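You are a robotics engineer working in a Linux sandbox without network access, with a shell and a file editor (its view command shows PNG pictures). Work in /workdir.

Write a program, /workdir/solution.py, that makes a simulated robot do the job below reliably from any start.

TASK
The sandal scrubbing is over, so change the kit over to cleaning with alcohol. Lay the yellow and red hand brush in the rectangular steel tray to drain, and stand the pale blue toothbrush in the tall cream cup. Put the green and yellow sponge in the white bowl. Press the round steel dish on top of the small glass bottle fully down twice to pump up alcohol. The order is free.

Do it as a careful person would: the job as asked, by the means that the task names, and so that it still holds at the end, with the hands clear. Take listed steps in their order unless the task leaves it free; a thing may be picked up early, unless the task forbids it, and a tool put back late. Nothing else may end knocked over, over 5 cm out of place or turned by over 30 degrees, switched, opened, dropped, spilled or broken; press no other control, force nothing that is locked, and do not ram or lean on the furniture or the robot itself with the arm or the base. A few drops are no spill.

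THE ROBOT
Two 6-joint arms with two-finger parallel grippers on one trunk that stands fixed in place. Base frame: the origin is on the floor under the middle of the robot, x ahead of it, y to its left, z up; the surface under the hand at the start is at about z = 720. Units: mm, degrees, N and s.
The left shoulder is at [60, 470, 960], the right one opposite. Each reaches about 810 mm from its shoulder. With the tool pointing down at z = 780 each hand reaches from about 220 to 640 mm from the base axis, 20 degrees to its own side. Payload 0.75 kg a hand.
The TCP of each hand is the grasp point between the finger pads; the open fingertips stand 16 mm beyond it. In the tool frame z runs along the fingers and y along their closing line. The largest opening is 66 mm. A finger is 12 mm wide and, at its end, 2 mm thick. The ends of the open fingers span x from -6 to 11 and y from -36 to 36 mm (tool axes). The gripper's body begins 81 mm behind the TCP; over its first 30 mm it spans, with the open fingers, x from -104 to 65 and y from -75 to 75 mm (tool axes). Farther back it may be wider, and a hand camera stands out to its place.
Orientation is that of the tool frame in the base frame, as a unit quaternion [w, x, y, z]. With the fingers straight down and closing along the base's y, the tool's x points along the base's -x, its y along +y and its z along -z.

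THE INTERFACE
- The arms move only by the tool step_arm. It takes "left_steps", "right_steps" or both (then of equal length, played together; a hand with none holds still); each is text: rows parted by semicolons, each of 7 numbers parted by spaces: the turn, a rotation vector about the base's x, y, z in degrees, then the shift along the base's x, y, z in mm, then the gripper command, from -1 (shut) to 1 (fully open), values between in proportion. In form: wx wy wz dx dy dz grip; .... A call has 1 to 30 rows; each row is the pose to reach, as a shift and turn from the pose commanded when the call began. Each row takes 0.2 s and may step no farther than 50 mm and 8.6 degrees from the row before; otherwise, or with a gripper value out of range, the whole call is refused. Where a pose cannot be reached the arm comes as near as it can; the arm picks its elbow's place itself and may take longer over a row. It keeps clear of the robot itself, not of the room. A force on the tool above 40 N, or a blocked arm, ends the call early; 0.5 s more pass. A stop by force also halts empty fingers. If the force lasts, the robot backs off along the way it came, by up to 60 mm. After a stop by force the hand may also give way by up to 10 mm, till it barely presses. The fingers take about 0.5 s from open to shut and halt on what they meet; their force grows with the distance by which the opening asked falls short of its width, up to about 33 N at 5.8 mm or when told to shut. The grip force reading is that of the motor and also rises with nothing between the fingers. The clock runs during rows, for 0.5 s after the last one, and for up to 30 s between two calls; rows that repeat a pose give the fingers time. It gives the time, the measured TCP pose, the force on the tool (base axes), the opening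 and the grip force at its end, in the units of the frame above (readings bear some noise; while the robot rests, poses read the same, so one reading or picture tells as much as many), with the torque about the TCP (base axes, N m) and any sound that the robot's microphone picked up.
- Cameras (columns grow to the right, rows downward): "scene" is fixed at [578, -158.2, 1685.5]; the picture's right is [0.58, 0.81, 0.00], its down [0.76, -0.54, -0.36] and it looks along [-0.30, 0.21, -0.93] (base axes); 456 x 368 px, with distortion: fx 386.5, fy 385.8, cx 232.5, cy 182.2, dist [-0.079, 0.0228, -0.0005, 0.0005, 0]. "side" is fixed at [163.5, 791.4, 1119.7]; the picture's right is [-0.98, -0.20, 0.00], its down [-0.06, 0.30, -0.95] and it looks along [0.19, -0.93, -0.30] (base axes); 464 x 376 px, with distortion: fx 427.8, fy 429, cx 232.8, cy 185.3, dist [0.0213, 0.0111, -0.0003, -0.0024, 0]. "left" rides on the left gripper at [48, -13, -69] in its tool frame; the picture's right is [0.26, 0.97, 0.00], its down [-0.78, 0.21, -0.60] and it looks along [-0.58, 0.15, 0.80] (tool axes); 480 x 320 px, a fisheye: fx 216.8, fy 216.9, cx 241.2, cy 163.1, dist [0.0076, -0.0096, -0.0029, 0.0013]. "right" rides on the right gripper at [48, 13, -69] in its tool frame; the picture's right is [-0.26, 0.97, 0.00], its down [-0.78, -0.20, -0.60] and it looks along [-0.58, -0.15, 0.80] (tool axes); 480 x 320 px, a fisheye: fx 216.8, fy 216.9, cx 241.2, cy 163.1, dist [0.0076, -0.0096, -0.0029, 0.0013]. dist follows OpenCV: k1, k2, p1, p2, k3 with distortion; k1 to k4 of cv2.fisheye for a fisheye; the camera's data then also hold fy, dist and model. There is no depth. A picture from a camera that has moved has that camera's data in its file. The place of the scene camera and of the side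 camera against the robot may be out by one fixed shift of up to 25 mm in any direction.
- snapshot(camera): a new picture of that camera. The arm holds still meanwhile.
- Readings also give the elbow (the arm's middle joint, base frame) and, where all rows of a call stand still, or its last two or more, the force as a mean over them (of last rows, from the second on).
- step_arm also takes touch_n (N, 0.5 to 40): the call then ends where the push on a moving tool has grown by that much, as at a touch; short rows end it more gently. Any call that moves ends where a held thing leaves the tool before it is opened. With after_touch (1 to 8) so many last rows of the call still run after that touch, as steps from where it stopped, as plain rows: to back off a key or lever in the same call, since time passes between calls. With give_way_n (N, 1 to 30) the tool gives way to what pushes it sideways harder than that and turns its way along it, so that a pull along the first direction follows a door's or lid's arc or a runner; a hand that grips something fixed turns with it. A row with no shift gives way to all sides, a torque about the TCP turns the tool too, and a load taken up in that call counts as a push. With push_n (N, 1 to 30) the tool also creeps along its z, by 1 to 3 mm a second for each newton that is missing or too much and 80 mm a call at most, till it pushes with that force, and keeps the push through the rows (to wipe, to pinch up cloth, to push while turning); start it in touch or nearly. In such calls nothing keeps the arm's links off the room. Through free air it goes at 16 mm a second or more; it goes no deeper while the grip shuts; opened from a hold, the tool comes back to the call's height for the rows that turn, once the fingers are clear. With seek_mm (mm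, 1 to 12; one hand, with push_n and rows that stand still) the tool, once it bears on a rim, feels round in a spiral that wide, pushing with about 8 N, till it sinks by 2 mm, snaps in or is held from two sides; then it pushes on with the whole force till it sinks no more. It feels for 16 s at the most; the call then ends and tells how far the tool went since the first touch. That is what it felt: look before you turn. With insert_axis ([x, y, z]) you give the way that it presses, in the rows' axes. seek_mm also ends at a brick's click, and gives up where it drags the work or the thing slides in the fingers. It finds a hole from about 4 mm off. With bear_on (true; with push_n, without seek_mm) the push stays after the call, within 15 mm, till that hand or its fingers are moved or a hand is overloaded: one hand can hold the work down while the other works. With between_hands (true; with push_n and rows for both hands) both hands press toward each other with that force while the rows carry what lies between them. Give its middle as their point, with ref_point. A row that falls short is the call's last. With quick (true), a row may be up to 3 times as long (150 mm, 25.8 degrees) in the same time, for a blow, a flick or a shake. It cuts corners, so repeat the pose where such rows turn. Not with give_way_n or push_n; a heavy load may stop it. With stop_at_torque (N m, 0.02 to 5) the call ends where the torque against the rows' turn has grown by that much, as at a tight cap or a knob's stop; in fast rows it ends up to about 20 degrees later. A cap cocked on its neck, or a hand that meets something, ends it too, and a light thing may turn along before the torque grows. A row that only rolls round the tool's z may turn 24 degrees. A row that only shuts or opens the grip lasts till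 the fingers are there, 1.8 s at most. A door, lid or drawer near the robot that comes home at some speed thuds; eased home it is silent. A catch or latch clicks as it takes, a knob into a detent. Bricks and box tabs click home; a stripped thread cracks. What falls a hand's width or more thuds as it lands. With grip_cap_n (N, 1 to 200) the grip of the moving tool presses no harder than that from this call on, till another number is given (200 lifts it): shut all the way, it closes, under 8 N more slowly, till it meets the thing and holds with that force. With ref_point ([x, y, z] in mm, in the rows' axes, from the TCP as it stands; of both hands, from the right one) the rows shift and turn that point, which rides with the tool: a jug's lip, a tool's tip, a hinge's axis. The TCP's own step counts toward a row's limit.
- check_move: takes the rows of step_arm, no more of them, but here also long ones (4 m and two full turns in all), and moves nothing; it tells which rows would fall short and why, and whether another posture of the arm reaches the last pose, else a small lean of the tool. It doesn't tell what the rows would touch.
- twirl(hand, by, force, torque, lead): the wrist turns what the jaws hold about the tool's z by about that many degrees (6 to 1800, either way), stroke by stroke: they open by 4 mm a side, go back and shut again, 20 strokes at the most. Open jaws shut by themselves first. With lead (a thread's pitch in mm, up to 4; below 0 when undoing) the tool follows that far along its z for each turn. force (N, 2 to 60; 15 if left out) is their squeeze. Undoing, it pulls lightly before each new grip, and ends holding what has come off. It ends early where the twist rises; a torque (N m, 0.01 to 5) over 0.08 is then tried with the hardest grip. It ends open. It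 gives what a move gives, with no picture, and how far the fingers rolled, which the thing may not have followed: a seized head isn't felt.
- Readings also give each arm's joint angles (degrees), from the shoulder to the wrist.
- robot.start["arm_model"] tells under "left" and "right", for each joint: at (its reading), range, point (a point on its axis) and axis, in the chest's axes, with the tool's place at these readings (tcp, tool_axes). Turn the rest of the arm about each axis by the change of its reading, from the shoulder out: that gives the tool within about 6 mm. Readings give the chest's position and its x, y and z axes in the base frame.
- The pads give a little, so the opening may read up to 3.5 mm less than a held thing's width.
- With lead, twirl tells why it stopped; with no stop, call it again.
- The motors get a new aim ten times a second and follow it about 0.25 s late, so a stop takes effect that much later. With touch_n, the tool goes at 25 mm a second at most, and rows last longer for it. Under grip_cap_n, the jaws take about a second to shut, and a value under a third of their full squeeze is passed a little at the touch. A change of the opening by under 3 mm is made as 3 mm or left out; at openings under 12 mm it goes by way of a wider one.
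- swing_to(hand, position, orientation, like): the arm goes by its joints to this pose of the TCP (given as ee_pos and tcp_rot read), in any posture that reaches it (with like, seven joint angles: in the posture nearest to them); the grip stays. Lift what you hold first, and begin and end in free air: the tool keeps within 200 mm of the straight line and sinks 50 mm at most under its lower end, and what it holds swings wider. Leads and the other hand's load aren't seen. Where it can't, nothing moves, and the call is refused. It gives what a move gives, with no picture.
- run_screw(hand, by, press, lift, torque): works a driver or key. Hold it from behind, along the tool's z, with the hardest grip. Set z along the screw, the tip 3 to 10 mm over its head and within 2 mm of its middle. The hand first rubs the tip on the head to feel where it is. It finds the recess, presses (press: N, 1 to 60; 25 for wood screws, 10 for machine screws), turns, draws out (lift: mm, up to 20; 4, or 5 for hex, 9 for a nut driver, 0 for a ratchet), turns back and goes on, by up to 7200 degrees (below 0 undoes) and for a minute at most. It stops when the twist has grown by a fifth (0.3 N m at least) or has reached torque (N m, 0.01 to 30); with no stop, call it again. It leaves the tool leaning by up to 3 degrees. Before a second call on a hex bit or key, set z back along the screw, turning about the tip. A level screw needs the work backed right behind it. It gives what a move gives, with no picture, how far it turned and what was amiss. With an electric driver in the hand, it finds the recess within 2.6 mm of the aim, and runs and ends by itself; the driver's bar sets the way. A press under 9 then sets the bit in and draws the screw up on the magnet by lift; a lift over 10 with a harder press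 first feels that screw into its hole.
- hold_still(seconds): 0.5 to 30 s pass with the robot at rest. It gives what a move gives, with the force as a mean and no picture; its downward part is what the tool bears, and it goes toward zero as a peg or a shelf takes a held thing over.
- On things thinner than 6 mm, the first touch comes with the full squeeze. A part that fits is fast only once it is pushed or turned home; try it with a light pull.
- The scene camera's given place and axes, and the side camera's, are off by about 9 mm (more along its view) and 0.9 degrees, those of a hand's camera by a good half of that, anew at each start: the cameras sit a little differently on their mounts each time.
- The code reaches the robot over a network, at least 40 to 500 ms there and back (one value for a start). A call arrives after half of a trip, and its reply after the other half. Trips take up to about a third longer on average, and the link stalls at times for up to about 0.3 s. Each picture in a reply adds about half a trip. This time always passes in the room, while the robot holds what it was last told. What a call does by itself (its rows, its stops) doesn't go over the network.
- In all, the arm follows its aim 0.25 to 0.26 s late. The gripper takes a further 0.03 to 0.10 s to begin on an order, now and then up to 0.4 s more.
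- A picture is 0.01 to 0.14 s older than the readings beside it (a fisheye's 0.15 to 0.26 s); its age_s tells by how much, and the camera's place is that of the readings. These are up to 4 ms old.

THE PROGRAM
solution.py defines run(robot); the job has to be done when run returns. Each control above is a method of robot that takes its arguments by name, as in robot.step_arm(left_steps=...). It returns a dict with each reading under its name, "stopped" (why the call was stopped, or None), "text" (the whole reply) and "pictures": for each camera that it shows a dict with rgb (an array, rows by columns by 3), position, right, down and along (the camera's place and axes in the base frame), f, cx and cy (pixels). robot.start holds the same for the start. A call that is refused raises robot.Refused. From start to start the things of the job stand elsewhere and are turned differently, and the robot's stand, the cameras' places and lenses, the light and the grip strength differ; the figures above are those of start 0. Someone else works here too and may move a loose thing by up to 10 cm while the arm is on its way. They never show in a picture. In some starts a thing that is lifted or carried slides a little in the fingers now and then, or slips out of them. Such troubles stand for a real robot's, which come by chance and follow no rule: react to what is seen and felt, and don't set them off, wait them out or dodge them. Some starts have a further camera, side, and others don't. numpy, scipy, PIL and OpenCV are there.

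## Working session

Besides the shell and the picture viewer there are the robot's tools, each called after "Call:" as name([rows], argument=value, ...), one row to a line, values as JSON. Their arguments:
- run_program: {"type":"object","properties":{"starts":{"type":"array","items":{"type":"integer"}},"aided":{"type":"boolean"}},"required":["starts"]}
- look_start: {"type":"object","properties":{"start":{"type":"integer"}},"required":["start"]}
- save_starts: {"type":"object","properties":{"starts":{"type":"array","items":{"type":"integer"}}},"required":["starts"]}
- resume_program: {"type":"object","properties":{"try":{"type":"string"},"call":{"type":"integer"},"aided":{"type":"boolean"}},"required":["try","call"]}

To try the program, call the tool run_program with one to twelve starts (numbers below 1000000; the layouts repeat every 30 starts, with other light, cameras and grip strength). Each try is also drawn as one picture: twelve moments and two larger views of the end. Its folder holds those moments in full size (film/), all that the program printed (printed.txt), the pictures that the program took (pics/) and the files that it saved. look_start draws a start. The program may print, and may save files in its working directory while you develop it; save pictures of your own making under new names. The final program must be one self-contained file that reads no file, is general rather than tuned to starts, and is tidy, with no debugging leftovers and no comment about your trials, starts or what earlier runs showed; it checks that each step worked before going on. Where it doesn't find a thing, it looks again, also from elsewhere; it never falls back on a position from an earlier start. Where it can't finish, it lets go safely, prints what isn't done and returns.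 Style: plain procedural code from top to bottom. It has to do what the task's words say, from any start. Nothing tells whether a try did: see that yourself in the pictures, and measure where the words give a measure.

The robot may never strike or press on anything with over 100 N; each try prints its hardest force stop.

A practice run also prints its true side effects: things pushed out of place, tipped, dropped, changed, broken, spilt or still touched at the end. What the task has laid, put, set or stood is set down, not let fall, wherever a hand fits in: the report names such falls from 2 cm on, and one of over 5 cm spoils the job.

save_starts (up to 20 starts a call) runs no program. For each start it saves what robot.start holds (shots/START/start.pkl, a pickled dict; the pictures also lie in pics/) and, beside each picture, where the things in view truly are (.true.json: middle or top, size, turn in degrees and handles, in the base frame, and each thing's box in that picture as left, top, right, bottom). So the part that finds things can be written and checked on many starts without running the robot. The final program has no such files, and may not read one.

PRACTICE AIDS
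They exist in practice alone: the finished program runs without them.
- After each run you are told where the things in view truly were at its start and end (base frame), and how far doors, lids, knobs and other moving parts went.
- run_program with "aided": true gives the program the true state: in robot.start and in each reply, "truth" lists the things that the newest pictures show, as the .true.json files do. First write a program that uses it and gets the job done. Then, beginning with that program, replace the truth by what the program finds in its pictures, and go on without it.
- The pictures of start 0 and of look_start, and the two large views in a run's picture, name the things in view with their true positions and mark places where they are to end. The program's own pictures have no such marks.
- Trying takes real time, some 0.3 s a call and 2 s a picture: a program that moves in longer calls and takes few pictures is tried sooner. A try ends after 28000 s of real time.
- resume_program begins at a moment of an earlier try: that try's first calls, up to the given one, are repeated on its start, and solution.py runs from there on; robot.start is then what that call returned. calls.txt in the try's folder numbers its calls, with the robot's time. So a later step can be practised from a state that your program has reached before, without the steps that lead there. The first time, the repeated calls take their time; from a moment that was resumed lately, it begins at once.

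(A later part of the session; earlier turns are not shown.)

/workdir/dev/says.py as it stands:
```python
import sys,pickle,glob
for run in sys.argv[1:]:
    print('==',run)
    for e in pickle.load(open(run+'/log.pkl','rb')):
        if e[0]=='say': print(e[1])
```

Call:
run_program(starts=[65,33,18,43,63,69,72,73,74,75,76,79], aided=true)

```text
start 65: the program ran to its end; ended at 272 s after 168 calls; force stops 2, the hardest at 40 N; side effects: none; picture: runs/033_start65/film.png
truly, at the start (base frame, mm): yellow hand brush middle [340.0, 130.0, 732.0], turned 0.0 degrees; steel dish for used swabs middle [355.0, 234.0, 729.0], turned -11.0 degrees; pale blue toothbrush middle [389.0, 34.0, 727.0], turned 2.0 degrees; cream brush cup middle [497.0, 226.0, 768.0], turned -170.0 degrees; sponge middle [319.0, -106.0, 736.0]; white bowl middle [470.0, -126.0, 750.0], turned -108.0 degrees; steel pump dish middle [380.0, -290.0, 815.0], slid to -0.0 (shut 0.0, open 6.0); steel pump collar middle [380.0, -290.0, 768.0], turned -90.0 degrees; glass pump bottle middle [380.0, -290.0, 760.0], turned -90.0 degrees; nail brush middle [520.0, -300.0, 737.0], turned -90.0 degrees
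truly, at the end (base frame, mm): yellow hand brush middle [331.0, 239.0, 738.0], turned -11.0 degrees; steel dish for used swabs middle [355.0, 234.0, 729.0], turned -11.0 degrees; pale blue toothbrush middle [495.0, 207.0, 802.0], turned -96.0 degrees; cream brush cup middle [497.0, 225.0, 768.0], turned -170.0 degrees; sponge middle [462.0, -122.0, 769.0]; white bowl middle [470.0, -126.0, 750.0], turned -108.0 degrees; steel pump dish middle [380.0, -290.0, 815.0], slid to -0.0 (shut 0.0, open 6.0); steel pump collar middle [380.0, -290.0, 768.0], turned -91.0 degrees; glass pump bottle middle [380.0, -290.0, 760.0], turned -91.0 degrees; nail brush middle [520.0, -300.0, 737.0], turned -90.0 degrees
truly, parts that move: steel pump dish slides from 0 (shut) to 6 (open) mm: -0 at the start, -0 to 6 on the way, -0 at the end

start 33: the program ran to its end; ended at 293 s after 184 calls; force stops 0; side effects: none; picture: runs/033_start33/film.png
truly, at the start (base frame, mm): yellow hand brush middle [455.0, 229.0, 732.0], turned 93.0 degrees; steel dish for used swabs middle [376.0, 393.0, 729.0], turned 86.0 degrees; pale blue toothbrush middle [376.0, 157.0, 727.0], turned 66.0 degrees; cream brush cup middle [540.0, 217.0, 768.0], turned 95.0 degrees; sponge middle [373.0, -144.0, 736.0]; white bowl middle [508.0, 16.0, 750.0], turned -34.0 degrees; steel pump dish middle [430.0, -240.0, 815.0], slid to -0.0 (shut 0.0, open 6.0); steel pump collar middle [430.0, -240.0, 768.0], turned -90.0 degrees; glass pump bottle middle [430.0, -240.0, 760.0], turned -90.0 degrees; nail brush middle [570.0, -250.0, 737.0], turned -90.0 degrees
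truly, at the end (base frame, mm): yellow hand brush middle [376.0, 371.0, 738.0], turned 85.0 degrees; steel dish for used swabs middle [376.0, 393.0, 729.0], turned 86.0 degrees; pale blue toothbrush middle [558.0, 216.0, 802.0], turned -5.0 degrees; cream brush cup middle [540.0, 217.0, 768.0], turned 95.0 degrees; sponge middle [512.0, 28.0, 770.0]; white bowl middle [508.0, 16.0, 750.0], turned -34.0 degrees; steel pump dish middle [430.0, -240.0, 815.0], slid to -0.0 (shut 0.0, open 6.0); steel pump collar middle [430.0, -240.0, 768.0], turned -90.0 degrees; glass pump bottle middle [430.0, -240.0, 760.0], turned -90.0 degrees; nail brush middle [570.0, -250.0, 737.0], turned -90.0 degrees
truly, parts that move: steel pump dish slides from 0 (shut) to 6 (open) mm: -0 at the start, -0 to 6 on the way, -0 at the end; right box flap turns from -25 (shut) to 165 (open) degrees: -0.3 at the start, -0.3 to -0.3 on the way, -0.3 at the end
the tray is not where it was

start 18: the program ran to its end; ended at 271 s after 160 calls; force stops 0; side effects: none; picture: runs/033_start18/film.png
truly, at the start (base frame, mm): yellow hand brush middle [405.0, 224.0, 732.0], turned -91.0 degrees; steel dish for used swabs middle [298.0, 316.0, 729.0], turned 55.0 degrees; pale blue toothbrush middle [265.0, 75.0, 727.0], turned 106.0 degrees; cream brush cup middle [437.0, 39.0, 768.0], turned -93.0 degrees; sponge middle [284.0, -93.0, 736.0]; white bowl middle [432.0, -112.0, 750.0], turned -164.0 degrees; steel pump dish middle [380.0, -290.0, 815.0], slid to -0.0 (shut 0.0, open 6.0); steel pump collar middle [380.0, -290.0, 768.0], turned -90.0 degrees; glass pump bottle middle [380.0, -290.0, 760.0], turned -90.0 degrees; nail brush middle [520.0,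 -300.0, 737.0], turned -90.0 degrees
truly, at the end (base frame, mm): yellow hand brush middle [285.0, 297.0, 738.0], turned 55.0 degrees; steel dish for used swabs middle [298.0, 316.0, 729.0], turned 55.0 degrees; pale blue toothbrush middle [454.0, 33.0, 802.0], turned -15.0 degrees; cream brush cup middle [437.0, 39.0, 768.0], turned -93.0 degrees; sponge middle [429.0, -106.0, 768.0]; white bowl middle [432.0, -112.0, 750.0], turned -164.0 degrees; steel pump dish middle [380.0, -290.0, 815.0], slid to -0.0 (shut 0.0, open 6.0); steel pump collar middle [380.0, -290.0, 768.0], turned -90.0 degrees; glass pump bottle middle [380.0, -290.0, 760.0], turned -90.0 degrees; nail brush middle [520.0, -300.0, 737.0], turned -90.0 degrees
truly, parts that move: steel pump dish slides from 0 (shut) to 6 (open) mm: -0 at the start, -0 to 6 on the way, -0 at the end; right box flap turns from -25 (shut) to 165 (open) degrees: -0.3 at the start, -0.3 to -0.3 on the way, -0.3 at the end

start 43: the program ran to its end; ended at 318 s after 166 calls; force stops 0; side effects: none; picture: runs/033_start43/film.png
truly, at the start (base frame, mm): yellow hand brush middle [340.0, 130.0, 732.0], turned 0.0 degrees; steel dish for used swabs middle [335.0, 286.0, 729.0], turned -54.0 degrees; pale blue toothbrush middle [425.0, 4.0, 727.0], turned -19.0 degrees; cream brush cup middle [482.0, 256.0, 768.0], turned -99.0 degrees; sponge middle [331.0, -142.0, 736.0]; white bowl middle [501.0, -144.0, 750.0], turned -178.0 degrees; steel pump dish middle [380.0, -290.0, 815.0], slid to -0.0 (shut 0.0, open 6.0); steel pump collar middle [380.0, -290.0, 768.0], turned -90.0 degrees; glass pump bottle middle [380.0, -290.0, 760.0], turned -90.0 degrees; nail brush middle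 [520.0, -300.0, 737.0], turned -90.0 degrees
truly, at the end (base frame, mm): yellow hand brush middle [322.0, 304.0, 738.0], turned -54.0 degrees; steel dish for used swabs middle [335.0, 286.0, 729.0], turned -54.0 degrees; pale blue toothbrush middle [492.0, 272.0, 802.0], turned 43.0 degrees; cream brush cup middle [482.0, 256.0, 768.0], turned -99.0 degrees; sponge middle [508.0, -140.0, 769.0]; white bowl middle [501.0, -144.0, 750.0], turned -178.0 degrees; steel pump dish middle [379.0, -291.0, 815.0], slid to -0.0 (shut 0.0, open 6.0); steel pump collar middle [379.0, -291.0, 768.0], turned -90.0 degrees; glass pump bottle middle [379.0, -291.0, 760.0], turned -90.0 degrees; nail brush middle [520.0, -300.0, 737.0], turned -90.0 degrees
truly, parts that move: steel pump dish slides from 0 (shut) to 6 (open) mm: -0 at the start, -0 to 6 on the way, -0 at the end; right box flap turns from -25 (shut) to 165 (open) degrees: -0.3 at the start, -0.3 to -0.3 on the way, -0.3 at the end

start 63: the program ran to its end; ended at 361 s after 190 calls; force stops 0; side effects: swab dish was pushed out of place; picture: runs/033_start63/film.png
truly, at the start (base frame, mm): yellow hand brush middle [455.0, 229.0, 732.0], turned 93.0 degrees; steel dish for used swabs middle [376.0, 393.0, 729.0], turned 86.0 degrees; pale blue toothbrush middle [376.0, 157.0, 727.0], turned 66.0 degrees; cream brush cup middle [540.0, 217.0, 768.0], turned 95.0 degrees; sponge middle [373.0, -144.0, 736.0]; white bowl middle [508.0, 16.0, 750.0], turned -34.0 degrees; steel pump dish middle [430.0, -240.0, 815.0], slid to -0.0 (shut 0.0, open 6.0); steel pump collar middle [430.0, -240.0, 768.0], turned -90.0 degrees; glass pump bottle middle [430.0, -240.0, 760.0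], turned -90.0 degrees; nail brush middle [570.0, -250.0, 737.0], turned -90.0 degrees
truly, at the end (base frame, mm): yellow hand brush middle [335.0, 427.0, 738.0], turned -96.0 degrees; steel dish for used swabs middle [325.0, 385.0, 729.0], turned 80.0 degrees; pale blue toothbrush middle [559.0, 214.0, 802.0], turned -1.0 degrees; cream brush cup middle [540.0, 217.0, 768.0], turned 95.0 degrees; sponge middle [511.0, 23.0, 768.0]; white bowl middle [508.0, 16.0, 750.0], turned -34.0 degrees; steel pump dish middle [430.0, -240.0, 815.0], slid to -0.0 (shut 0.0, open 6.0); steel pump collar middle [430.0, -240.0, 768.0], turned -90.0 degrees; glass pump bottle middle [430.0, -240.0, 760.0], turned -90.0 degrees; nail brush middle [570.0, -250.0, 737.0], turned -90.0 degrees
truly, parts that move: steel pump dish slides from 0 (shut) to 6 (open) mm: -0 at the start, -0 to 6 on the way, -0 at the end; right box flap turns from -25 (shut) to 165 (open) degrees: -0.3 at the start, -0.3 to -0.3 on the way, -0.3 at the end
the tray is not where it was

start 69: the program ran to its end; ended at 328 s after 172 calls; force stops 0; side effects: none; picture: runs/033_start69/film.png
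truly, at the start (base frame, mm): yellow hand brush middle [309.0, 168.0, 732.0], turned 44.0 degrees; steel dish for used swabs middle [300.0, 358.0, 729.0], turned -130.0 degrees; pale blue toothbrush middle [307.0, -44.0, 727.0], turned -2.0 degrees; cream brush cup middle [487.0, 117.0, 768.0], turned 107.0 degrees; sponge middle [303.0, -192.0, 736.0]; white bowl middle [475.0, -59.0, 750.0], turned -106.0 degrees; steel pump dish middle [380.0, -290.0, 815.0], slid to -0.0 (shut 0.0, open 6.0); steel pump collar middle [380.0, -290.0, 768.0], turned -90.0 degrees; glass pump bottle middle [380.0, -290.0, 760.0], turned -90.0 degrees; black right sandal middle [716.0, 60.0, 760.0], turned 136.0 degrees
truly, at the end (base frame, mm): yellow hand brush middle [285.0, 340.0, 738.0], turned 51.0 degrees; steel dish for used swabs middle [300.0, 358.0, 729.0], turned -130.0 degrees; pale blue toothbrush middle [501.0, 130.0, 802.0], turned 44.0 degrees; cream brush cup middle [487.0, 117.0, 768.0], turned 107.0 degrees; sponge middle [475.0, -52.0, 768.0]; white bowl middle [475.0, -59.0, 750.0], turned -106.0 degrees; steel pump dish middle [380.0, -290.0, 815.0], slid to -0.0 (shut 0.0, open 6.0); steel pump collar middle [380.0, -290.0, 768.0], turned -90.0 degrees; glass pump bottle middle [380.0, -290.0, 760.0], turned -90.0 degrees; nail brush middle [520.0, -300.0, 737.0], turned -90.0 degrees
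truly, parts that move: steel pump dish slides from 0 (shut) to 6 (open) mm: -0 at the start, -0 to 6 on the way, -0 at the end

start 72: the program ran to its end; ended at 347 s after 169 calls; force stops 0; side effects: none; picture: runs/033_start72/film.png
truly, at the start (base frame, mm): yellow hand brush middle [390.0, 180.0, 732.0], turned 0.0 degrees; steel dish for used swabs middle [508.0, 304.0, 729.0], turned 175.0 degrees; pale blue toothbrush middle [443.0, 64.0, 727.0], turned -106.0 degrees; cream brush cup middle [540.0, 175.0, 768.0], turned 152.0 degrees; sponge middle [335.0, -24.0, 736.0]; white bowl middle [566.0, -126.0, 750.0], turned 171.0 degrees; steel pump dish middle [430.0, -240.0, 815.0], slid to -0.0 (shut 0.0, open 6.0); steel pump collar middle [430.0, -240.0, 768.0], turned -90.0 degrees; glass pump bottle middle [430.0, -240.0, 760.0], turned -90.0 degrees
truly, at the end (base frame, mm): yellow hand brush middle [528.0, 302.0, 738.0], turned 175.0 degrees; steel dish for used swabs middle [508.0, 304.0, 729.0], turned 175.0 degrees; pale blue toothbrush middle [559.0, 176.0, 802.0], turned -1.0 degrees; cream brush cup middle [540.0, 175.0, 768.0], turned 152.0 degrees; sponge middle [573.0, -127.0, 768.0]; white bowl middle [566.0, -126.0, 750.0], turned 171.0 degrees; steel pump dish middle [429.0, -240.0, 815.0], slid to -0.0 (shut 0.0, open 6.0); steel pump collar middle [429.0, -240.0, 768.0], turned -90.0 degrees; glass pump bottle middle [429.0, -240.0, 760.0], turned -90.0 degrees; nail brush middle [570.0, -250.0, 737.0], turned -90.0 degrees
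truly, parts that move: steel pump dish slides from 0 (shut) to 6 (open) mm: -0 at the start, -0 to 6 on the way, -0 at the end; right box flap turns from -25 (shut) to 165 (open) degrees: -0.3 at the start, -0.3 to -0.3 on the way, -0.3 at the end

start 73: the program ran to its end; ended at 291 s after 169 calls; force stops 1, the hardest at 40 N; side effects: none; picture: runs/033_start73/film.png
truly, at the start (base frame, mm): yellow hand brush middle [340.0, 130.0, 732.0], turned 0.0 degrees; steel dish for used swabs middle [335.0, 286.0, 729.0], turned -54.0 degrees; pale blue toothbrush middle [425.0, 4.0, 727.0], turned -19.0 degrees; cream brush cup middle [482.0, 256.0, 768.0], turned -99.0 degrees; sponge middle [331.0, -142.0, 736.0]; white bowl middle [501.0, -144.0, 750.0], turned -178.0 degrees; steel pump dish middle [380.0, -290.0, 815.0], slid to -0.0 (shut 0.0, open 6.0); steel pump collar middle [380.0, -290.0, 768.0], turned -90.0 degrees; glass pump bottle middle [380.0, -290.0, 760.0], turned -90.0 degrees; nail brush middle [520.0, -300.0, 737.0], turned -90.0 degrees
truly, at the end (base frame, mm): yellow hand brush middle [320.0, 306.0, 738.0], turned -54.0 degrees; steel dish for used swabs middle [335.0, 286.0, 729.0], turned -54.0 degrees; pale blue toothbrush middle [497.0, 266.0, 802.0], turned 35.0 degrees; cream brush cup middle [482.0, 256.0, 768.0], turned -99.0 degrees; sponge middle [507.0, -141.0, 768.0]; white bowl middle [501.0, -144.0, 750.0], turned -178.0 degrees; steel pump dish middle [380.0, -291.0, 815.0], slid to -0.0 (shut 0.0, open 6.0); steel pump collar middle [380.0, -291.0, 768.0], turned -90.0 degrees; glass pump bottle middle [380.0, -291.0, 760.0], turned -90.0 degrees; nail brush middle [520.0,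 -300.0, 737.0], turned -90.0 degrees
truly, parts that move: steel pump dish slides from 0 (shut) to 6 (open) mm: -0 at the start, -0 to 6 on the way, -0 at the end; right box flap turns from -25 (shut) to 165 (open) degrees: -0.3 at the start, -0.3 to -0.3 on the way, -0.3 at the end

start 74: the program ran to its end; ended at 325 s after 198 calls; force stops 0; side effects: none; picture: runs/033_start74/film.png
truly, at the start (base frame, mm): yellow hand brush middle [340.0, 130.0, 732.0], turned 0.0 degrees; steel dish for used swabs middle [357.0, 244.0, 729.0], turned 145.0 degrees; pale blue toothbrush middle [329.0, 29.0, 727.0], turned -46.0 degrees; cream brush cup middle [516.0, 156.0, 768.0], turned -123.0 degrees; sponge middle [329.0, -178.0, 736.0]; white bowl middle [504.0, -45.0, 750.0], turned -92.0 degrees; steel pump dish middle [380.0, -290.0, 815.0], slid to -0.0 (shut 0.0, open 6.0); steel pump collar middle [380.0, -290.0, 768.0], turned -90.0 degrees; glass pump bottle middle [380.0, -290.0, 760.0], turned -90.0 degrees; nail brush middle [520.0, -300.0, 737.0], turned -90.0 degrees
truly, at the end (base frame, mm): yellow hand brush middle [337.0, 258.0, 738.0], turned -34.0 degrees; steel dish for used swabs middle [357.0, 244.0, 729.0], turned 145.0 degrees; pale blue toothbrush middle [464.0, 130.0, 801.0], turned 64.0 degrees; cream brush cup middle [455.0, 112.0, 768.0], turned -125.0 degrees; sponge middle [512.0, -45.0, 769.0]; white bowl middle [504.0, -45.0, 750.0], turned -92.0 degrees; steel pump dish middle [380.0, -290.0, 815.0], slid to -0.0 (shut 0.0, open 6.0); steel pump collar middle [380.0, -290.0, 768.0], turned -90.0 degrees; glass pump bottle middle [380.0, -290.0, 760.0], turned -90.0 degrees; nail brush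 middle [520.0, -300.0, 737.0], turned -90.0 degrees
truly, parts that move: steel pump dish slides from 0 (shut) to 6 (open) mm: -0 at the start, -0 to 6 on the way, -0 at the end
the toothbrush slipped out of the fingers

start 75: the program ran to its end; ended at 331 s after 177 calls; force stops 0; side effects: none; picture: runs/033_start75/film.png
truly, at the start (base frame, mm): yellow hand brush middle [402.0, 28.0, 732.0], turned -175.0 degrees; steel dish for used swabs middle [291.0, 210.0, 729.0], turned -59.0 degrees; pale blue toothbrush middle [371.0, -35.0, 727.0], turned 0.0 degrees; cream brush cup middle [469.0, 202.0, 768.0], turned 155.0 degrees; sponge middle [330.0, -216.0, 736.0]; white bowl middle [494.0, -191.0, 750.0], turned -149.0 degrees; steel pump dish middle [380.0, -340.0, 815.0], slid to -0.0 (shut 0.0, open 6.0); steel pump collar middle [380.0, -340.0, 768.0], turned -90.0 degrees; glass pump bottle middle [380.0, -340.0, 760.0], turned -90.0 degrees
truly, at the end (base frame, mm): yellow hand brush middle [305.0, 187.0, 738.0], turned 121.0 degrees; steel dish for used swabs middle [291.0, 210.0, 729.0], turned -59.0 degrees; pale blue toothbrush middle [485.0, 211.0, 802.0], turned 28.0 degrees; cream brush cup middle [469.0, 202.0, 768.0], turned 155.0 degrees; sponge middle [501.0, -187.0, 768.0]; white bowl middle [494.0, -191.0, 750.0], turned -149.0 degrees; steel pump dish middle [380.0, -340.0, 815.0], slid to -0.0 (shut 0.0, open 6.0); steel pump collar middle [380.0, -340.0, 768.0], turned -91.0 degrees; glass pump bottle middle [380.0, -340.0, 760.0], turned -91.0 degrees; nail brush middle [520.0, -350.0, 737.0], turned -90.0 degrees
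truly, parts that move: steel pump dish slides from 0 (shut) to 6 (open) mm: -0 at the start, -0 to 6 on the way, -0 at the end
the brush has moved

start 76: the program ran to its end; ended at 359 s after 193 calls; force stops 0; side effects: none; picture: runs/033_start76/film.png
truly, at the start (base frame, mm): yellow hand brush middle [340.0, 80.0, 732.0], turned 0.0 degrees; steel dish for used swabs middle [299.0, 305.0, 729.0], turned 85.0 degrees; pale blue toothbrush middle [417.0, 10.0, 727.0], turned 3.0 degrees; cream brush cup middle [461.0, 233.0, 768.0], turned -129.0 degrees; sponge middle [322.0, -92.0, 736.0]; white bowl middle [495.0, -95.0, 750.0], turned 111.0 degrees; steel pump dish middle [380.0, -340.0, 815.0], slid to -0.0 (shut 0.0, open 6.0); steel pump collar middle [380.0, -340.0, 768.0], turned -90.0 degrees; glass pump bottle middle [380.0, -340.0, 760.0], turned -90.0 degrees; nail brush middle [520.0, -350.0, 737.0], turned -90.0 degrees
truly, at the end (base frame, mm): yellow hand brush middle [302.0, 329.0, 738.0], turned -94.0 degrees; steel dish for used swabs middle [299.0, 305.0, 729.0], turned 85.0 degrees; pale blue toothbrush middle [456.0, 215.0, 802.0], turned -105.0 degrees; cream brush cup middle [461.0, 232.0, 768.0], turned -129.0 degrees; sponge middle [503.0, -93.0, 768.0]; white bowl middle [495.0, -95.0, 750.0], turned 111.0 degrees; steel pump dish middle [380.0, -340.0, 815.0], slid to -0.0 (shut 0.0, open 6.0); steel pump collar middle [380.0, -340.0, 768.0], turned -90.0 degrees; glass pump bottle middle [380.0, -340.0, 760.0], turned -90.0 degrees; nail brush middle [520.0, -350.0, 737.0], turned -90.0 degrees
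truly, parts that move: steel pump dish slides from 0 (shut) to 6 (open) mm: -0 at the start, -0 to 6 on the way, -0 at the end; right box flap turns from -25 (shut) to 165 (open) degrees: -0.3 at the start, -0.3 to -0.3 on the way, -0.3 at the end
the cup is not where it was

start 79: the program ran to its end; ended at 294 s after 163 calls; force stops 0; side effects: none; picture: runs/033_start79/film.png
truly, at the start (base frame, mm): yellow hand brush middle [291.0, 271.0, 732.0], turned 80.0 degrees; steel dish for used swabs middle [451.0, 328.0, 729.0], turned 177.0 degrees; pale blue toothbrush middle [321.0, 122.0, 727.0], turned -10.0 degrees; cream brush cup middle [490.0, 120.0, 768.0], turned -88.0 degrees; sponge middle [320.0, -14.0, 736.0]; white bowl middle [495.0, -14.0, 750.0], turned 69.0 degrees; steel pump dish middle [380.0, -240.0, 815.0], slid to -0.0 (shut 0.0, open 6.0); steel pump collar middle [380.0, -240.0, 768.0], turned -90.0 degrees; glass pump bottle middle [380.0, -240.0, 760.0], turned -90.0 degrees; nail brush middle [520.0, -250.0, 737.0], turned -90.0 degrees
truly, at the end (base frame, mm): yellow hand brush middle [427.0, 327.0, 738.0], turned -2.0 degrees; steel dish for used swabs middle [451.0, 328.0, 729.0], turned 177.0 degrees; pale blue toothbrush middle [508.0, 124.0, 802.0], turned 5.0 degrees; cream brush cup middle [490.0, 120.0, 768.0], turned -88.0 degrees; sponge middle [505.0, -17.0, 769.0]; white bowl middle [495.0, -14.0, 750.0], turned 69.0 degrees; steel pump dish middle [379.0, -241.0, 815.0], slid to -0.0 (shut 0.0, open 6.0); steel pump collar middle [379.0, -241.0, 768.0], turned -90.0 degrees; glass pump bottle middle [379.0, -241.0, 760.0], turned -90.0 degrees; nail brush middle [520.0,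 -250.0, 737.0], turned -90.0 degrees
truly, parts that move: steel pump dish slides from 0 (shut) to 6 (open) mm: -0 at the start, -0 to 6 on the way, -0 at the end; right box flap turns from -25 (shut) to 165 (open) degrees: -0.3 at the start, -0.3 to -0.3 on the way, -0.3 at the end
```

```bash
cd /workdir && ls && wc -l src/* && python3 dev/says.py runs/033_start63 | head -120
```

```text
dev
pics
runs
shots
solution.py
src
start0
view
   94 src/a_head.py
  206 src/b_model.py
  392 src/c_vision.py
  220 src/d_motion.py
  427 src/e_tasks.py
 1339 total
== runs/033_start63
[8] JUMP sponge [ 13.5 -11.3  -3.1]
[17] CKPT sponge
[17] plan sponge right 15.1 [33. 18. 10.] [  -0.   -0. -135.]
[20] sponge 110 spto off [ -2.2  -1.3 109. ] 66.0
[23] sponge 60 sp off [-0.2 -0.4 59.5] 66.0
[26] sponge 36 sp off [ 0.3  0.5 36.3] 66.0
[29] sponge 0 sp off [ 0.9 -0.3  0.6] 66.0
[30] width 28.3 5.6
[31] STOPPED stopped in row 3 (right hand): the held thing left the tool; the commanded pose is now the measured one
[32] width 28.1 5.2
[32] rest 10.5 [ 8.8 15.2 48. ] [ 18.3 -31.7  58.1]
[35] vantage [ 48.1 -85.5  98.4] bo
[38] bowl 74 brto off [ 5.3 13.5 73.9] 28.1
[41] bowl 29.5 to off [ 2.8  5.6 28.7] 28.1
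[45] bowl 0 bo off [-0.1 -1.9 -3.9] 28.1
[51] cover sponge [0.0, 0.0, 0.067, -0.006]
[51] CKPT pump
[54] pump 110 bopu off [ -2.5   0.8 112.3] 0.0
[57] pump 55 pu off [-1.2 -0.9 53.5] 0.0
[59] pump 25 pu off [ 0.4 -0.6 26.6] 0.0
[63] pump 8 pu off [-0.7 -0.7  6.8] 0.0
[64] 0 tip [ 0.7  1.2 -0.5] F [-12.2  -8.6   1.4]
[65] 6 tip [ 0.8  1.2 -1.4] F [-3.9 -2.4 10.2]
[66] 12 tip [ 0.7  1.3 -3.5] F [-3.2 -3.1 14.9]
[67] 16 tip [ 0.9  1.2 -4.8] F [ 4.4  1.6 19.6]
[68] 20 tip [ 0.6  1.2 -5.9] F [ 1.8  1.  23.2]
[69] 24 tip [ 0.7  1.3 -7.1] F [ 5.7  3.1 27.9]
[70] 27 tip [ 0.7  1.2 -7.5] F [ 2.5  0.9 31.6]
[71] 30 tip [ 0.7  1.2 -7.6] F [ 6.9  3.8 37.3]
[72] sunk 7.1
[74] pump 25 pu off [-0.8 -0.2 23.9] 0.0
[77] pump 8 pu off [-0.5 -0.6  7.2] 0.0
[78] 0 tip [-0.7 -0.3  0.1] F [-9.8 -6.7  3.8]
[79] 6 tip [-0.3 -0.  -1.8] F [-1.6 -1.8 12.8]
[80] 12 tip [ 0.  -0.  -4.5] F [-8.  -6.8 16. ]
[81] 16 tip [-0.1 -0.  -5. ] F [-1.7 -1.7 19.9]
[82] 20 tip [-0.1  0.1 -6. ] F [ 2.9  0.9 24.5]
[83] 24 tip [-0.2 -0.2 -7.2] F [-0.1 -0.4 27.5]
[84] 27 tip [-0.2 -0.2 -7.5] F [-4.  -3.3 32. ]
[85] 30 tip [-0.1 -0.2 -7.6] F [ 1.2 -0.2 37.3]
[86] sunk 7.6
[87] CKPT brush
[87] plan brush left 14.4 [25.   0.   4.5] [ 46.6   0.  173.9]
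[93] brush 110 bobrcuto off [  1.1   0.3 110.2] 52.0
[95] brush 60 bobrto off [-2.6  0.5 60.3] 52.0
[97] brush 36 brto off [-0.1  1.1 36.9] 52.0
[100] brush 0 br off [ 1.   0.4 -0.1] 52.0
[101] width 29.2 30.1
[102] width 23.9 27.2
[102] rest 2.7 [-24.8   0.   11. ] [0. 7. 0.]
[105] vantage [ 85.2  49.  125.1] totr
[116] PRINT the tray is not where it was
[125] rest 2.7 [24.8 -0.  11. ] [-11.    0.  179.7]
[129] vantage [-84.9 -49.5 123.2] tr
[133] tray 33 tr off [ 0.  -1.8 32.8] 23.9
[136] tray 9.0 tr off [ 0.9 -0.3  9.9] 23.7
[139] tray 0 tr off [-0.3 -0.7 -0.2] 23.7
[146] cover brush [0.337, 0.0, 0.1, -0.001]
[146] CKPT toothbrush
[146] plan toothbrush left 5.0 [5.  0.  2.2] [ 0. 32.  0.]
[151] toothbrush 110 to off [  0.1  -1.8 112.6] 29.7
[154] toothbrush 60 to off [ 0.8 -0.6 61.2] 29.7
[157] toothbrush 36 to off [-0.5 -0.  36.4] 29.7
[161] toothbrush 0 to off [ 0.6 -0.5  2.5] 30.4
[162] width 9.4 30.6
[163] width 9.4 29.6
[163] rest 2.9 [18.9  0.  93.3] [  0. -70.   0.]
[166] vantage [-64.2  34.8 114.1] cu
[168] cup 110  off [ 19.    2.1 112.1] 9.2
[171] cup 47.5 cu off [ 8.6 -0.4 46. ] 9.2
[176] cup 0 cu off [-0.3  0.3  0.1] 9.2
[183] cover toothbrush [0.0, 0.158, 0.214, 0.025]
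[183] CKPT sponge
[185] cover sponge [0.0, 0.0, 0.038, -0.001]
[185] CKPT pump
[185] CKPT brush
[187] cover brush [0.336, 0.0, 0.077, -0.001]
[187] CKPT toothbrush
[189] cover toothbrush [0.0, 0.167, 0.262, 0.018]
[190] real time 794
```

```bash
cd /workdir && cat src/e_tasks.py
```

```text
# ---------------------------------------------------------------- finding things

def leaning(hand, spot, tilts, yaws):
    """Tool orientations that lean away from the shoulder by these tilts, each with how little it is liked."""
    outward = unit((spot - SHOULDER[hand]) * [1, 1, 0])
    for tilt, yaw in product(tilts, yaws):
        yield 0.01 * tilt ** 2 + 0.0005 * yaw ** 2, rot(np.cross(outward, UP) * tilt) @ rot([0, 0, yaw]) @ DOWN


def cheapest(choices):
    return min(choices, key=lambda choice: choice[0])


def inspect(spot, hands=HANDS, distance=270):
    """Brings the best placed hand camera over a spot of the table and looks; gives the things seen."""
    spot, choices = np.r_[spot[:2], TABLE], [(np.inf, None, None, None)]
    for hand in hands:
        points = carried_points(hand)
        sight_line = unit(np.array([-0.2, 0.75 * SIDE[hand] if state["held"][hand] else 0, 1]))
        for cost, axes in leaning(hand, spot, range(0, 46, 9), range(-120, 121, 30)):
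            place = raised(points, spot - axes @ (mount_pose(hand)[0] + distance * sight_line), axes)
            cost += strain(hand, place, axes, points) + 40 * (sight_line @ axes[2] + 1)
            choices.append((cost + 0.02 * np.linalg.norm(place - tool_pose(hand)[0]), hand, place, axes))
    _, hand, place, axes = cheapest(choices)
    if not hand:
        return set()
    park(OTHER[hand])
    travel(hand, place, axes, 12.0)
    return look(hand)


def sweep(hand, x, z, yaw):
    """Looks over a hand's half of the table from three places in a row."""
    axes = rot([0, 0, yaw * SIDE[hand]]) @ DOWN
    park(OTHER[hand])
    for y in (330, 200, 70):
        place = raised(carried_points(hand), np.array([x, -y * SIDE[hand], z]), axes)
        if reachable(hand, place, axes):
            travel(hand, place, axes, 25.0)
            look(hand)


def find(*names):
    """Looks where these things may have been glimpsed, then all over the table, till they are found."""
    for (x, z, yaw), hand in product(((340, 990, 0), (440, 990, 0), (330, 970, 70), (450, 970, -70)), HANDS):
        for name in names:
            if name not in state["known"] and name in state["hints"]:
                inspect(state["hints"].pop(name)[1])
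        if set(names) <= state["known"]:
            return
        sweep(hand, x, z, yaw)
    if not set(names) <= state["known"]:
        raise Missing(f"the {' and the '.join(set(names) - state['known'])} could not be found")


def confirm(hand, name, room):
    """Makes sure that a thing has stayed in place, as far as this hand's camera can tell."""
    before = where(name)
    if name in look(hand, name):
        if np.abs(where(name) - before)[:3 if SYMMETRY[name] else 2].max() > room:
            raise Trouble(f"the {name} has moved")
        return
    view = state["view"]
    hidden = share_in_view(view, name, free_for(view, name)) < GLIMPSE
    missed_wrongly_before = np.linalg.norm(state["doubts"].get(name, np.inf) - before[:2]) < 8
    if hidden or missed_wrongly_before or (name == "cup" and shows_flank(view)):
        state["known"].add(name)
    else:
        state["doubts"][name] = before[:2]
        lose(name, before)
        raise Trouble(f"the {name} is not where it was")


def close_in(hand, name, pose, heights, way=UP):
    """Comes down along a way onto a pose in a thing's frame, and confirms the thing's place at each height."""
    for height in heights:
        place, axes = combine(frame_of(name), (pose[0] + way * height, pose[1]))
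        travel(hand, place, axes, 1.0 + height / 30)
        if np.linalg.norm(tool_pose(hand)[0] - place) > 15 + height / 5:
            raise Trouble(f"the {hand} hand did not get to the {name}")
        if height or exact(name):
            confirm(hand, name, 8 + height / 8)
        say(name, height, saw(), 'off', (tool_pose(hand)[0] - combine(frame_of(name), pose)[0]) @ frame_of(name)[1], width(hand))


# ---------------------------------------------------------------- choosing how to hold and to set down

# For each thing: where it may be held (x, y and yaw in its own frame, and how little that is liked),
# the tool's pitches there, how little the two ways round are liked (a load that hides its vessel is not),
# the fingertips' height, and the opening before and in the grip. The sponge is as wide as the open fingers,
# so they take it across a corner; they squeeze it only a little, or it would spring away when let go.
HOLD = {"sponge": dict(sites=[(33, 18, 45, 0), (-33, 18, 135, 0), (-33, -18, 225, 0), (33, -18, 315, 0)],
                       pitches=(14, 7, 21, 0), flips={0: 20, 180: 0}, height=10.0, opening=66.0, shut=28.0),
        "brush": dict(sites=[(12, 0, 0, 0), (25, 0, 0, 1.5), (0, 0, 0, 10), (48, 0, 0, 20)],
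                      pitches=(0, 10, -10, 20, -20, 30, -30), flips={0: 0, 180: 0}, height=1.5, opening=52.0, shut=0.0),
        "toothbrush": dict(sites=[(-10, 0, 0, 0), (5, 0, 0, 1.5), (18, 0, 0, 3), (30, 0, 0, 9)],
                           pitches=(24, 32, 16, 8, 0, -8), flips={0: 0, 180: 40}, height=-1.0, opening=30.0, shut=0.0)}
ROOM = {"tray": 5, "bowl": 5, "cup": 9}  # the gap that the hand should keep to each vessel
WORST = 150  # the cost beyond which a pose is not taken


def grasps(name):
    """Tool poses in the thing's own frame, each with how little it is liked."""
    hold = HOLD[name]
    for (x, y, yaw, cost), flip, pitch, roll in product(hold["sites"], hold["flips"], hold["pitches"], range(-12, 13, 6)):
        axes = rot([0, 0, yaw]) @ rot([roll, 0, 0]) @ rot([0, pitch, 0]) @ rot([0, 0, flip]) @ DOWN
        height = hold["height"] + 6 * abs(axes[2, 0]) + hold["opening"] / 2 * abs(axes[2, 1])
        cost += hold["flips"][flip] + 0.01 * (pitch - hold["pitches"][0]) ** 2 + 0.3 * roll ** 2
        yield cost, (np.array([x, y, height]) - axes @ TIP, axes)


def rests(name, grasp):
    """Poses in a vessel's frame in which its thing may be let go, with how little each is liked and the way out."""
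    if name == "brush":
        for flip, yaw in product((0, 180), (0, -18, 18)):
            axes = rot([0, 0, flip + yaw]) @ rot([0, 7, 0])
            yield 0.03 * abs(yaw), (axes @ [-25, 0, 0] + UP * 8, axes), UP
    elif name == "sponge":
        held_end = 0 if grasp[0][0] > 0 else 180
        for yaw, tilt in product(range(0, 360, 15), (35, 25)):
            axes = rot([0, 0, yaw]) @ rot([0, -tilt, 0]) @ rot([0, 0, held_end])
            low_edge = UP * (21 + 0.6 * (35 - tilt)) - (21 + 0.7 * (35 - tilt)) * heading(yaw)
            yield 0.3 * (35 - tilt), (low_edge + 47 * axes @ heading(held_end), axes), UP + 0.2 * heading(yaw)
    else:
        for yaw, lean, spin in product(range(0, 360, 15), (20, 12), (0, -25, 25)):
            axes = rot([0, 0, yaw]) @ rot([0, lean - 90, 0]) @ rot([spin, 0, 0])
            tail = UP * 12 - 0.75 * lean * heading(yaw)
            yield (0.2 * (20 - lean) + 0.004 * spin ** 2, (tail - axes @ [-88, 0, 4], axes),
                   UP + lean / 110 * heading(yaw))


def best_rest(hand, name, grasp, bound=np.inf):
    """The cost, the pose and the way out with which this hand best lets the thing go, if better than the bound."""
    goal, gripper = GOAL[name], hand_points(HOLD[name]["opening"])
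    points = np.vstack([gripper, bulk_points(name, invert(grasp))])
    frame, best = frame_of(goal), (bound, None, None)
    for cost, rest, way in rests(name, grasp):
        place, axes = combine(combine(frame, rest), grasp)
        cost += 0.002 * np.degrees(np.arccos(-axes[2, 2])) ** 2
        if cost < best[0] and reachable(hand, place, axes):
            cost += strain(hand, place, axes, points, (name, goal))
            gap = distance_to(goal, place + gripper @ axes.T).min()
            cost += 0.6 * max(ROOM[goal] - gap, 0) ** 2 + 60 * (gap < 2)
            best = cheapest([best, (cost, rest, way)])
    return best


def best_grasp(name):
    """The hand and the grasp with which the thing is best taken and set down, or else just taken."""
    points = hand_points(HOLD[name]["opening"])
    choices = sorted(((cost + strain(hand, *combine(frame_of(name), grasp), points, (name,)), hand, grasp)
                      for hand in HANDS for cost, grasp in grasps(name)), key=lambda choice: choice[0])
    if choices[0][0] > WORST:
        lose(name, where(name))
        raise Trouble(f"no hand can take the {name}")
    best = (choices[0][0] + WORST, *choices[0][1:])
    for cost, hand, grasp in choices:
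        if cost < best[0]:
            more, rest, _ = best_rest(hand, name, grasp, best[0] - cost)
            if rest:
                best = (cost + more, hand, grasp)
    say('plan', name, best[1], best[0], best[2][0] + best[2][1] @ TIP, rotvec(best[2][1] @ DOWN.T))
    return best[1:]


def vantage(hand, goal, place, axes):
    """The safe place nearest to this one from which the hand camera sees a vessel past what the hand holds."""
    view, rim = state["view"], edge_points(EDGES[goal][0], where(goal), place)[0]
    points, choices = carried_points(hand), []
    place = raised(points, place, axes)
    for distance, yaw in product(range(0, 151, 25), range(0, 360, 30)):
        spot = place + distance * heading(yaw)
        pixels = project(view["picture"], combine((spot, axes), mount_pose(hand)), rim)
        seen = min(sample(view["free"], pixels).mean(), 0.8)
        choices.append((distance - 400 * seen + 5 * strain(hand, spot, axes, points), spot))
    return cheapest(choices)[1]


# ---------------------------------------------------------------- taking and setting down

def pick(name):
    """Takes a thing up; gives the hand that holds it."""
    find(name, GOAL[name])
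    hand, grasp = best_grasp(name)
    park(OTHER[hand])
    set_opening(hand, HOLD[name]["opening"])
    close_in(hand, name, grasp, (110, 60, 36, 0))
    set_opening(hand, HOLD[name]["shut"], 9)
    say('width', width(hand), state["reading"][hand + "_grasp_force"])
    if not grips(hand, name):
        set_opening(hand, HOLD[name]["opening"])
        raise Trouble(f"the fingers did not close on the {name}")
    state["held"][hand], state["grasp"][hand] = name, grasp
    state["known"].discard(name)
    state["hints"].pop(name, None)
    rise(hand)
    say('width', width(hand), state["reading"][hand + "_grasp_force"])
    return hand


def let_go(hand):
    """Opens the fingers and draws them back, and off the sponge's corner; gives the frame that the thing had."""
    name, state["held"][hand] = state["held"][hand], None
    frame = combine(tool_pose(hand), invert(state["grasp"][hand]))
    set_opening(hand, HOLD[name]["opening"])
    place, axes = tool_pose(hand)
    aside = 25 * frame[1] @ unit(state["grasp"][hand][0] * [1, 1, 0]) if name == "sponge" else 0
    line(hand, place - 45 * axes[:, 2] + aside, axes, 8)
    return frame


def set_aside(hand):
    """Lays what a hand holds on a free spot of the table, where the hand on its vessel's side can take it."""
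    name, grasp, points = state["held"][hand], state["grasp"][hand], carried_points(hand)
    taker, gripper = "left" if where(GOAL[name])[1] > 0 else "right", hand_points(HOLD[name]["opening"])
    plain = [pose for cost, pose in grasps(name) if cost < 10]
    best = (np.inf, *tool_pose(hand))
    for x, y, yaw in product(range(290, 471, 36), range(-240, 241, 30), range(0, 360, 30)):
        frame = (np.array([x, y, TABLE + 1]), rot([0, 0, yaw]))
        place, axes = combine(frame, grasp)
        cost = strain(hand, place, axes, points) + max(30 - clearance(bulk_points(name, frame), ()), 0) ** 2
        if cost < best[0]:
            cost += min(WORST, *(strain(taker, *combine(frame, pose), gripper) for pose in plain))
            best = cheapest([best, (cost, place, axes)])
    _, place, axes = best
    say('aside', best[0], place, time.process_time())
    park(OTHER[hand])
    travel(hand, place + UP * 30, axes)
    settle(hand, place, axes, 2.0, 6)
    lose(name, let_go(hand)[0])


def plan_meeting(giver, held):
    """The pose in which a hand best offers the brush, and the other one's grasp of the handle from the back."""
    gripper, choices = hand_points(66), [(np.inf, None, None)]
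    for flip, pitch in product((0, 180), (-30, 0, 30)):
        axes = rot([0, pitch, 0]) @ rot([0, 0, flip]) @ DOWN
        grasp = (np.array([-45, 0, 3]) - axes @ TIP, axes)
        gap = cdist(grasp[0] + gripper @ axes.T, held[0] + gripper @ held[1].T).min()
        for x, yaw, tilt, roll in product((380, 460), range(0, 360, 30), range(-90, 91, 30), range(0, 360, 30)):
            frame = (np.array([x, 0, 1000]), rot([0, 0, yaw]) @ rot([0, tilt, 0]) @ rot([roll, 0, 0]))
            poses = {giver: combine(frame, held), OTHER[giver]: combine(frame, grasp)}
            if all(SIDE[hand] * poses[hand][1][1, 2] > 0.5 for hand in HANDS):
                cost = sum(strain(hand, *poses[hand], gripper) + 10 * poses[hand][1][2, 2] for hand in HANDS)
                choices.append((cost + max(25 - gap, 0) ** 2 + 0.003 * pitch ** 2, poses[giver], grasp))
    say('meeting', cheapest(choices)[0], cheapest(choices)[1][0], cheapest(choices)[1][1][:, 2], rotvec(cheapest(choices)[2][1] @ DOWN.T))
    return cheapest(choices)[1:]


def turn_over(giver):
    """Passes the rolled brush to the other hand, which lays it down on its bristles."""
    taker, back = OTHER[giver], rot([-state["roll"], 0, 0])
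    held = combine((13 * (UP - back @ UP), back), state["grasp"][giver])
    offer, grasp = plan_meeting(giver, held)
    if not offer:
        return
    travel(giver, *offer)
    place, axes = combine(combine(tool_pose(giver), invert(held)), grasp)
    travel(taker, place - 100 * axes[:, 2], axes)
    settle(taker, place, axes, 2.0, 12)
    say('meet', tool_pose(taker)[0] - place, rotvec(tool_pose(taker)[1] @ axes.T))
    set_opening(taker, 0, 9)
    say('taken', width(taker), width(giver))
    state["held"][taker], state["grasp"][taker] = "brush", grasp
    keeper = taker if grips(taker, "brush") else giver
    let_go(OTHER[keeper])
    park(OTHER[keeper])
    set_aside(keeper)


def put(hand, name):
    """Sets a held thing into its vessel."""
    goal, grasp = GOAL[name], state["grasp"][hand]
    find(goal)
    _, rest, way = best_rest(hand, name, grasp, 2 * WORST)
    if not rest:
        set_aside(hand)
        raise Trouble(f"the {hand} hand cannot bring the {name} to the {goal}")
    say('rest', _, rest[0], rotvec(rest[1]))
    park(OTHER[hand])
    look(hand)
    place, axes = combine(frame_of(goal), combine(rest, grasp))
    travel(hand, vantage(hand, goal, place, axes), axes, 6.0)
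    confirm(hand, goal, 25)
    say('vantage', tool_pose(hand)[0] - place, saw())
    depth = BULK[goal][3]
    close_in(hand, goal, combine(rest, grasp), (depth + 15, depth / 2, 0), way)
    state["placed"][name] = let_go(hand)


def lies_in(name):
    """Looks from above whether a thing is in its vessel."""
    for distance in (270, 320, 240):
        find(GOAL[name])
        if GOAL[name] in inspect(where(GOAL[name]), distance=distance):
            inside = shows_inside(state["view"], name)
            if inside is not None:
                return inside
    return False


def lies_apart(name):
    return name in state["known"] and np.linalg.norm((where(name) - where(GOAL[name]))[:2]) > 45


def holder(name):
    return next((hand for hand in HANDS if state["held"][hand] == name), None)


def stow(name):
    """Gets a thing into its vessel, unless it is there already."""
    goal = GOAL[name]
    if not holder(name) and not lies_apart(name) and lies_in(name) and not lies_apart(name):
        state["known"].discard(name)
        state["placed"].setdefault(name, frame_of(goal))
        return
    state["placed"].pop(name, None)
    hand = holder(name) or pick(name)
    if name == "brush" and state["roll"]:
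        say('ROLL', state["roll"])
        turn_over(hand)
        raise Trouble(f"the {name} was not lying on its bristles")
    put(hand, name)
    recover()
    if not lies_in(name):
        raise Trouble(f"the {name} is not seen in the {goal}")


# ---------------------------------------------------------------- pumping

DISH = np.array([0.0, 0.0, 99.0])  # the middle of the pump's dish, from the bottle's foot
STROKE = 6.0


def press(hand, place, axes):
    """Presses with more and more force till the dish sinks no farther; gives how far it sank."""
    q = joints_for(hand, place - UP, axes)
    touch = q + GIVE * friction(q, q - joints(hand))
    last, heights = None, []
    for newtons in (0, 6, 12, 16, 20, 24, 27, 30, 33, 36):
        aim = touch - GIVE * levers(hand, q)[:, 2] * newtons
        going, last = command(hand, [aim] * 4, last), aim
        say(newtons, 'tip', tool_pose(hand)[0] - place, 'F', force(hand))
        if not going:
            break
        heights.append(tool_pose(hand)[0][2])
        sunk = heights[0] - heights[-1]
        if sunk > 2 * STROKE or (sunk > STROKE - 1 and heights[-3:][0] - heights[-1] < 0.6):
            break
    line(hand, place + UP * 16, axes, 5)
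    return heights[0] - min(heights) if heights else 0.0


def pump(name):
    """Presses the dish fully down till that has been done twice."""
    if state["strokes"] == 2:
        return
    find(name)
    spot = frame_of(name)[0] + DISH
    _, hand, axes = cheapest((3 * cost + strain(hand, spot - axes @ TIP, axes, hand_points(0), (name,)), hand, axes)
                             for hand in HANDS
                             for cost, axes in leaning(hand, spot, range(0, 21, 5), range(-90, 91, 45)))
    park(OTHER[hand])
    set_opening(hand, 0)
    heights = (110, 55, 25, 8)
    while state["strokes"] < 2:
        close_in(hand, name, combine(invert((np.zeros(3), frame_of(name)[1])), (DISH - axes @ TIP, axes)), heights)
        sunk = press(hand, frame_of(name)[0] + DISH - axes @ TIP, axes)
        say('sunk', sunk)
        if not STROKE / 2 < sunk < 2 * STROKE:
            raise Trouble(f"the pump's dish sank by {sunk:.1f} mm")
        state["strokes"] += 1
        heights = (25, 8)
    recover()


# ---------------------------------------------------------------- the job

def recover():
    """Lifts both hands clear and opens those that hold nothing."""
    for hand in HANDS:
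        rise(hand)
        if not state["held"][hand]:
            set_opening(hand, 66)


def attempt(step, *arguments, tries=6):
    """Takes a step till it works; gives None, or else what went wrong last."""
    for number in range(tries):
        try:
            if number:
                recover()
            return step(*arguments)
        except (Trouble, state["robot"].Refused) as trouble:
            print(trouble)
            reason = str(trouble)
            if isinstance(trouble, Missing):
                break
    return reason


def survey():
    for hand in HANDS:
        park(hand)
        look(hand)
    for hand in HANDS:
        sweep(hand, 320, 1000, 0)


def run(robot):
    begin(robot)
    attempt(survey)
    undone = {}
    # The second round checks that everything still holds, and makes up for what does not.
    for name in ("sponge", "pump", "brush", "toothbrush") * 2:
        ckpt(name)
        undone[name] = attempt(pump if name == "pump" else stow, name)
        if holder(name):
            attempt(set_aside, holder(name))
        attempt(recover)
    for hand in HANDS:
        attempt(park, hand)
    for name, reason in undone.items():
        if reason:
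            print(f"Not done with the {name}: {reason}.")
```

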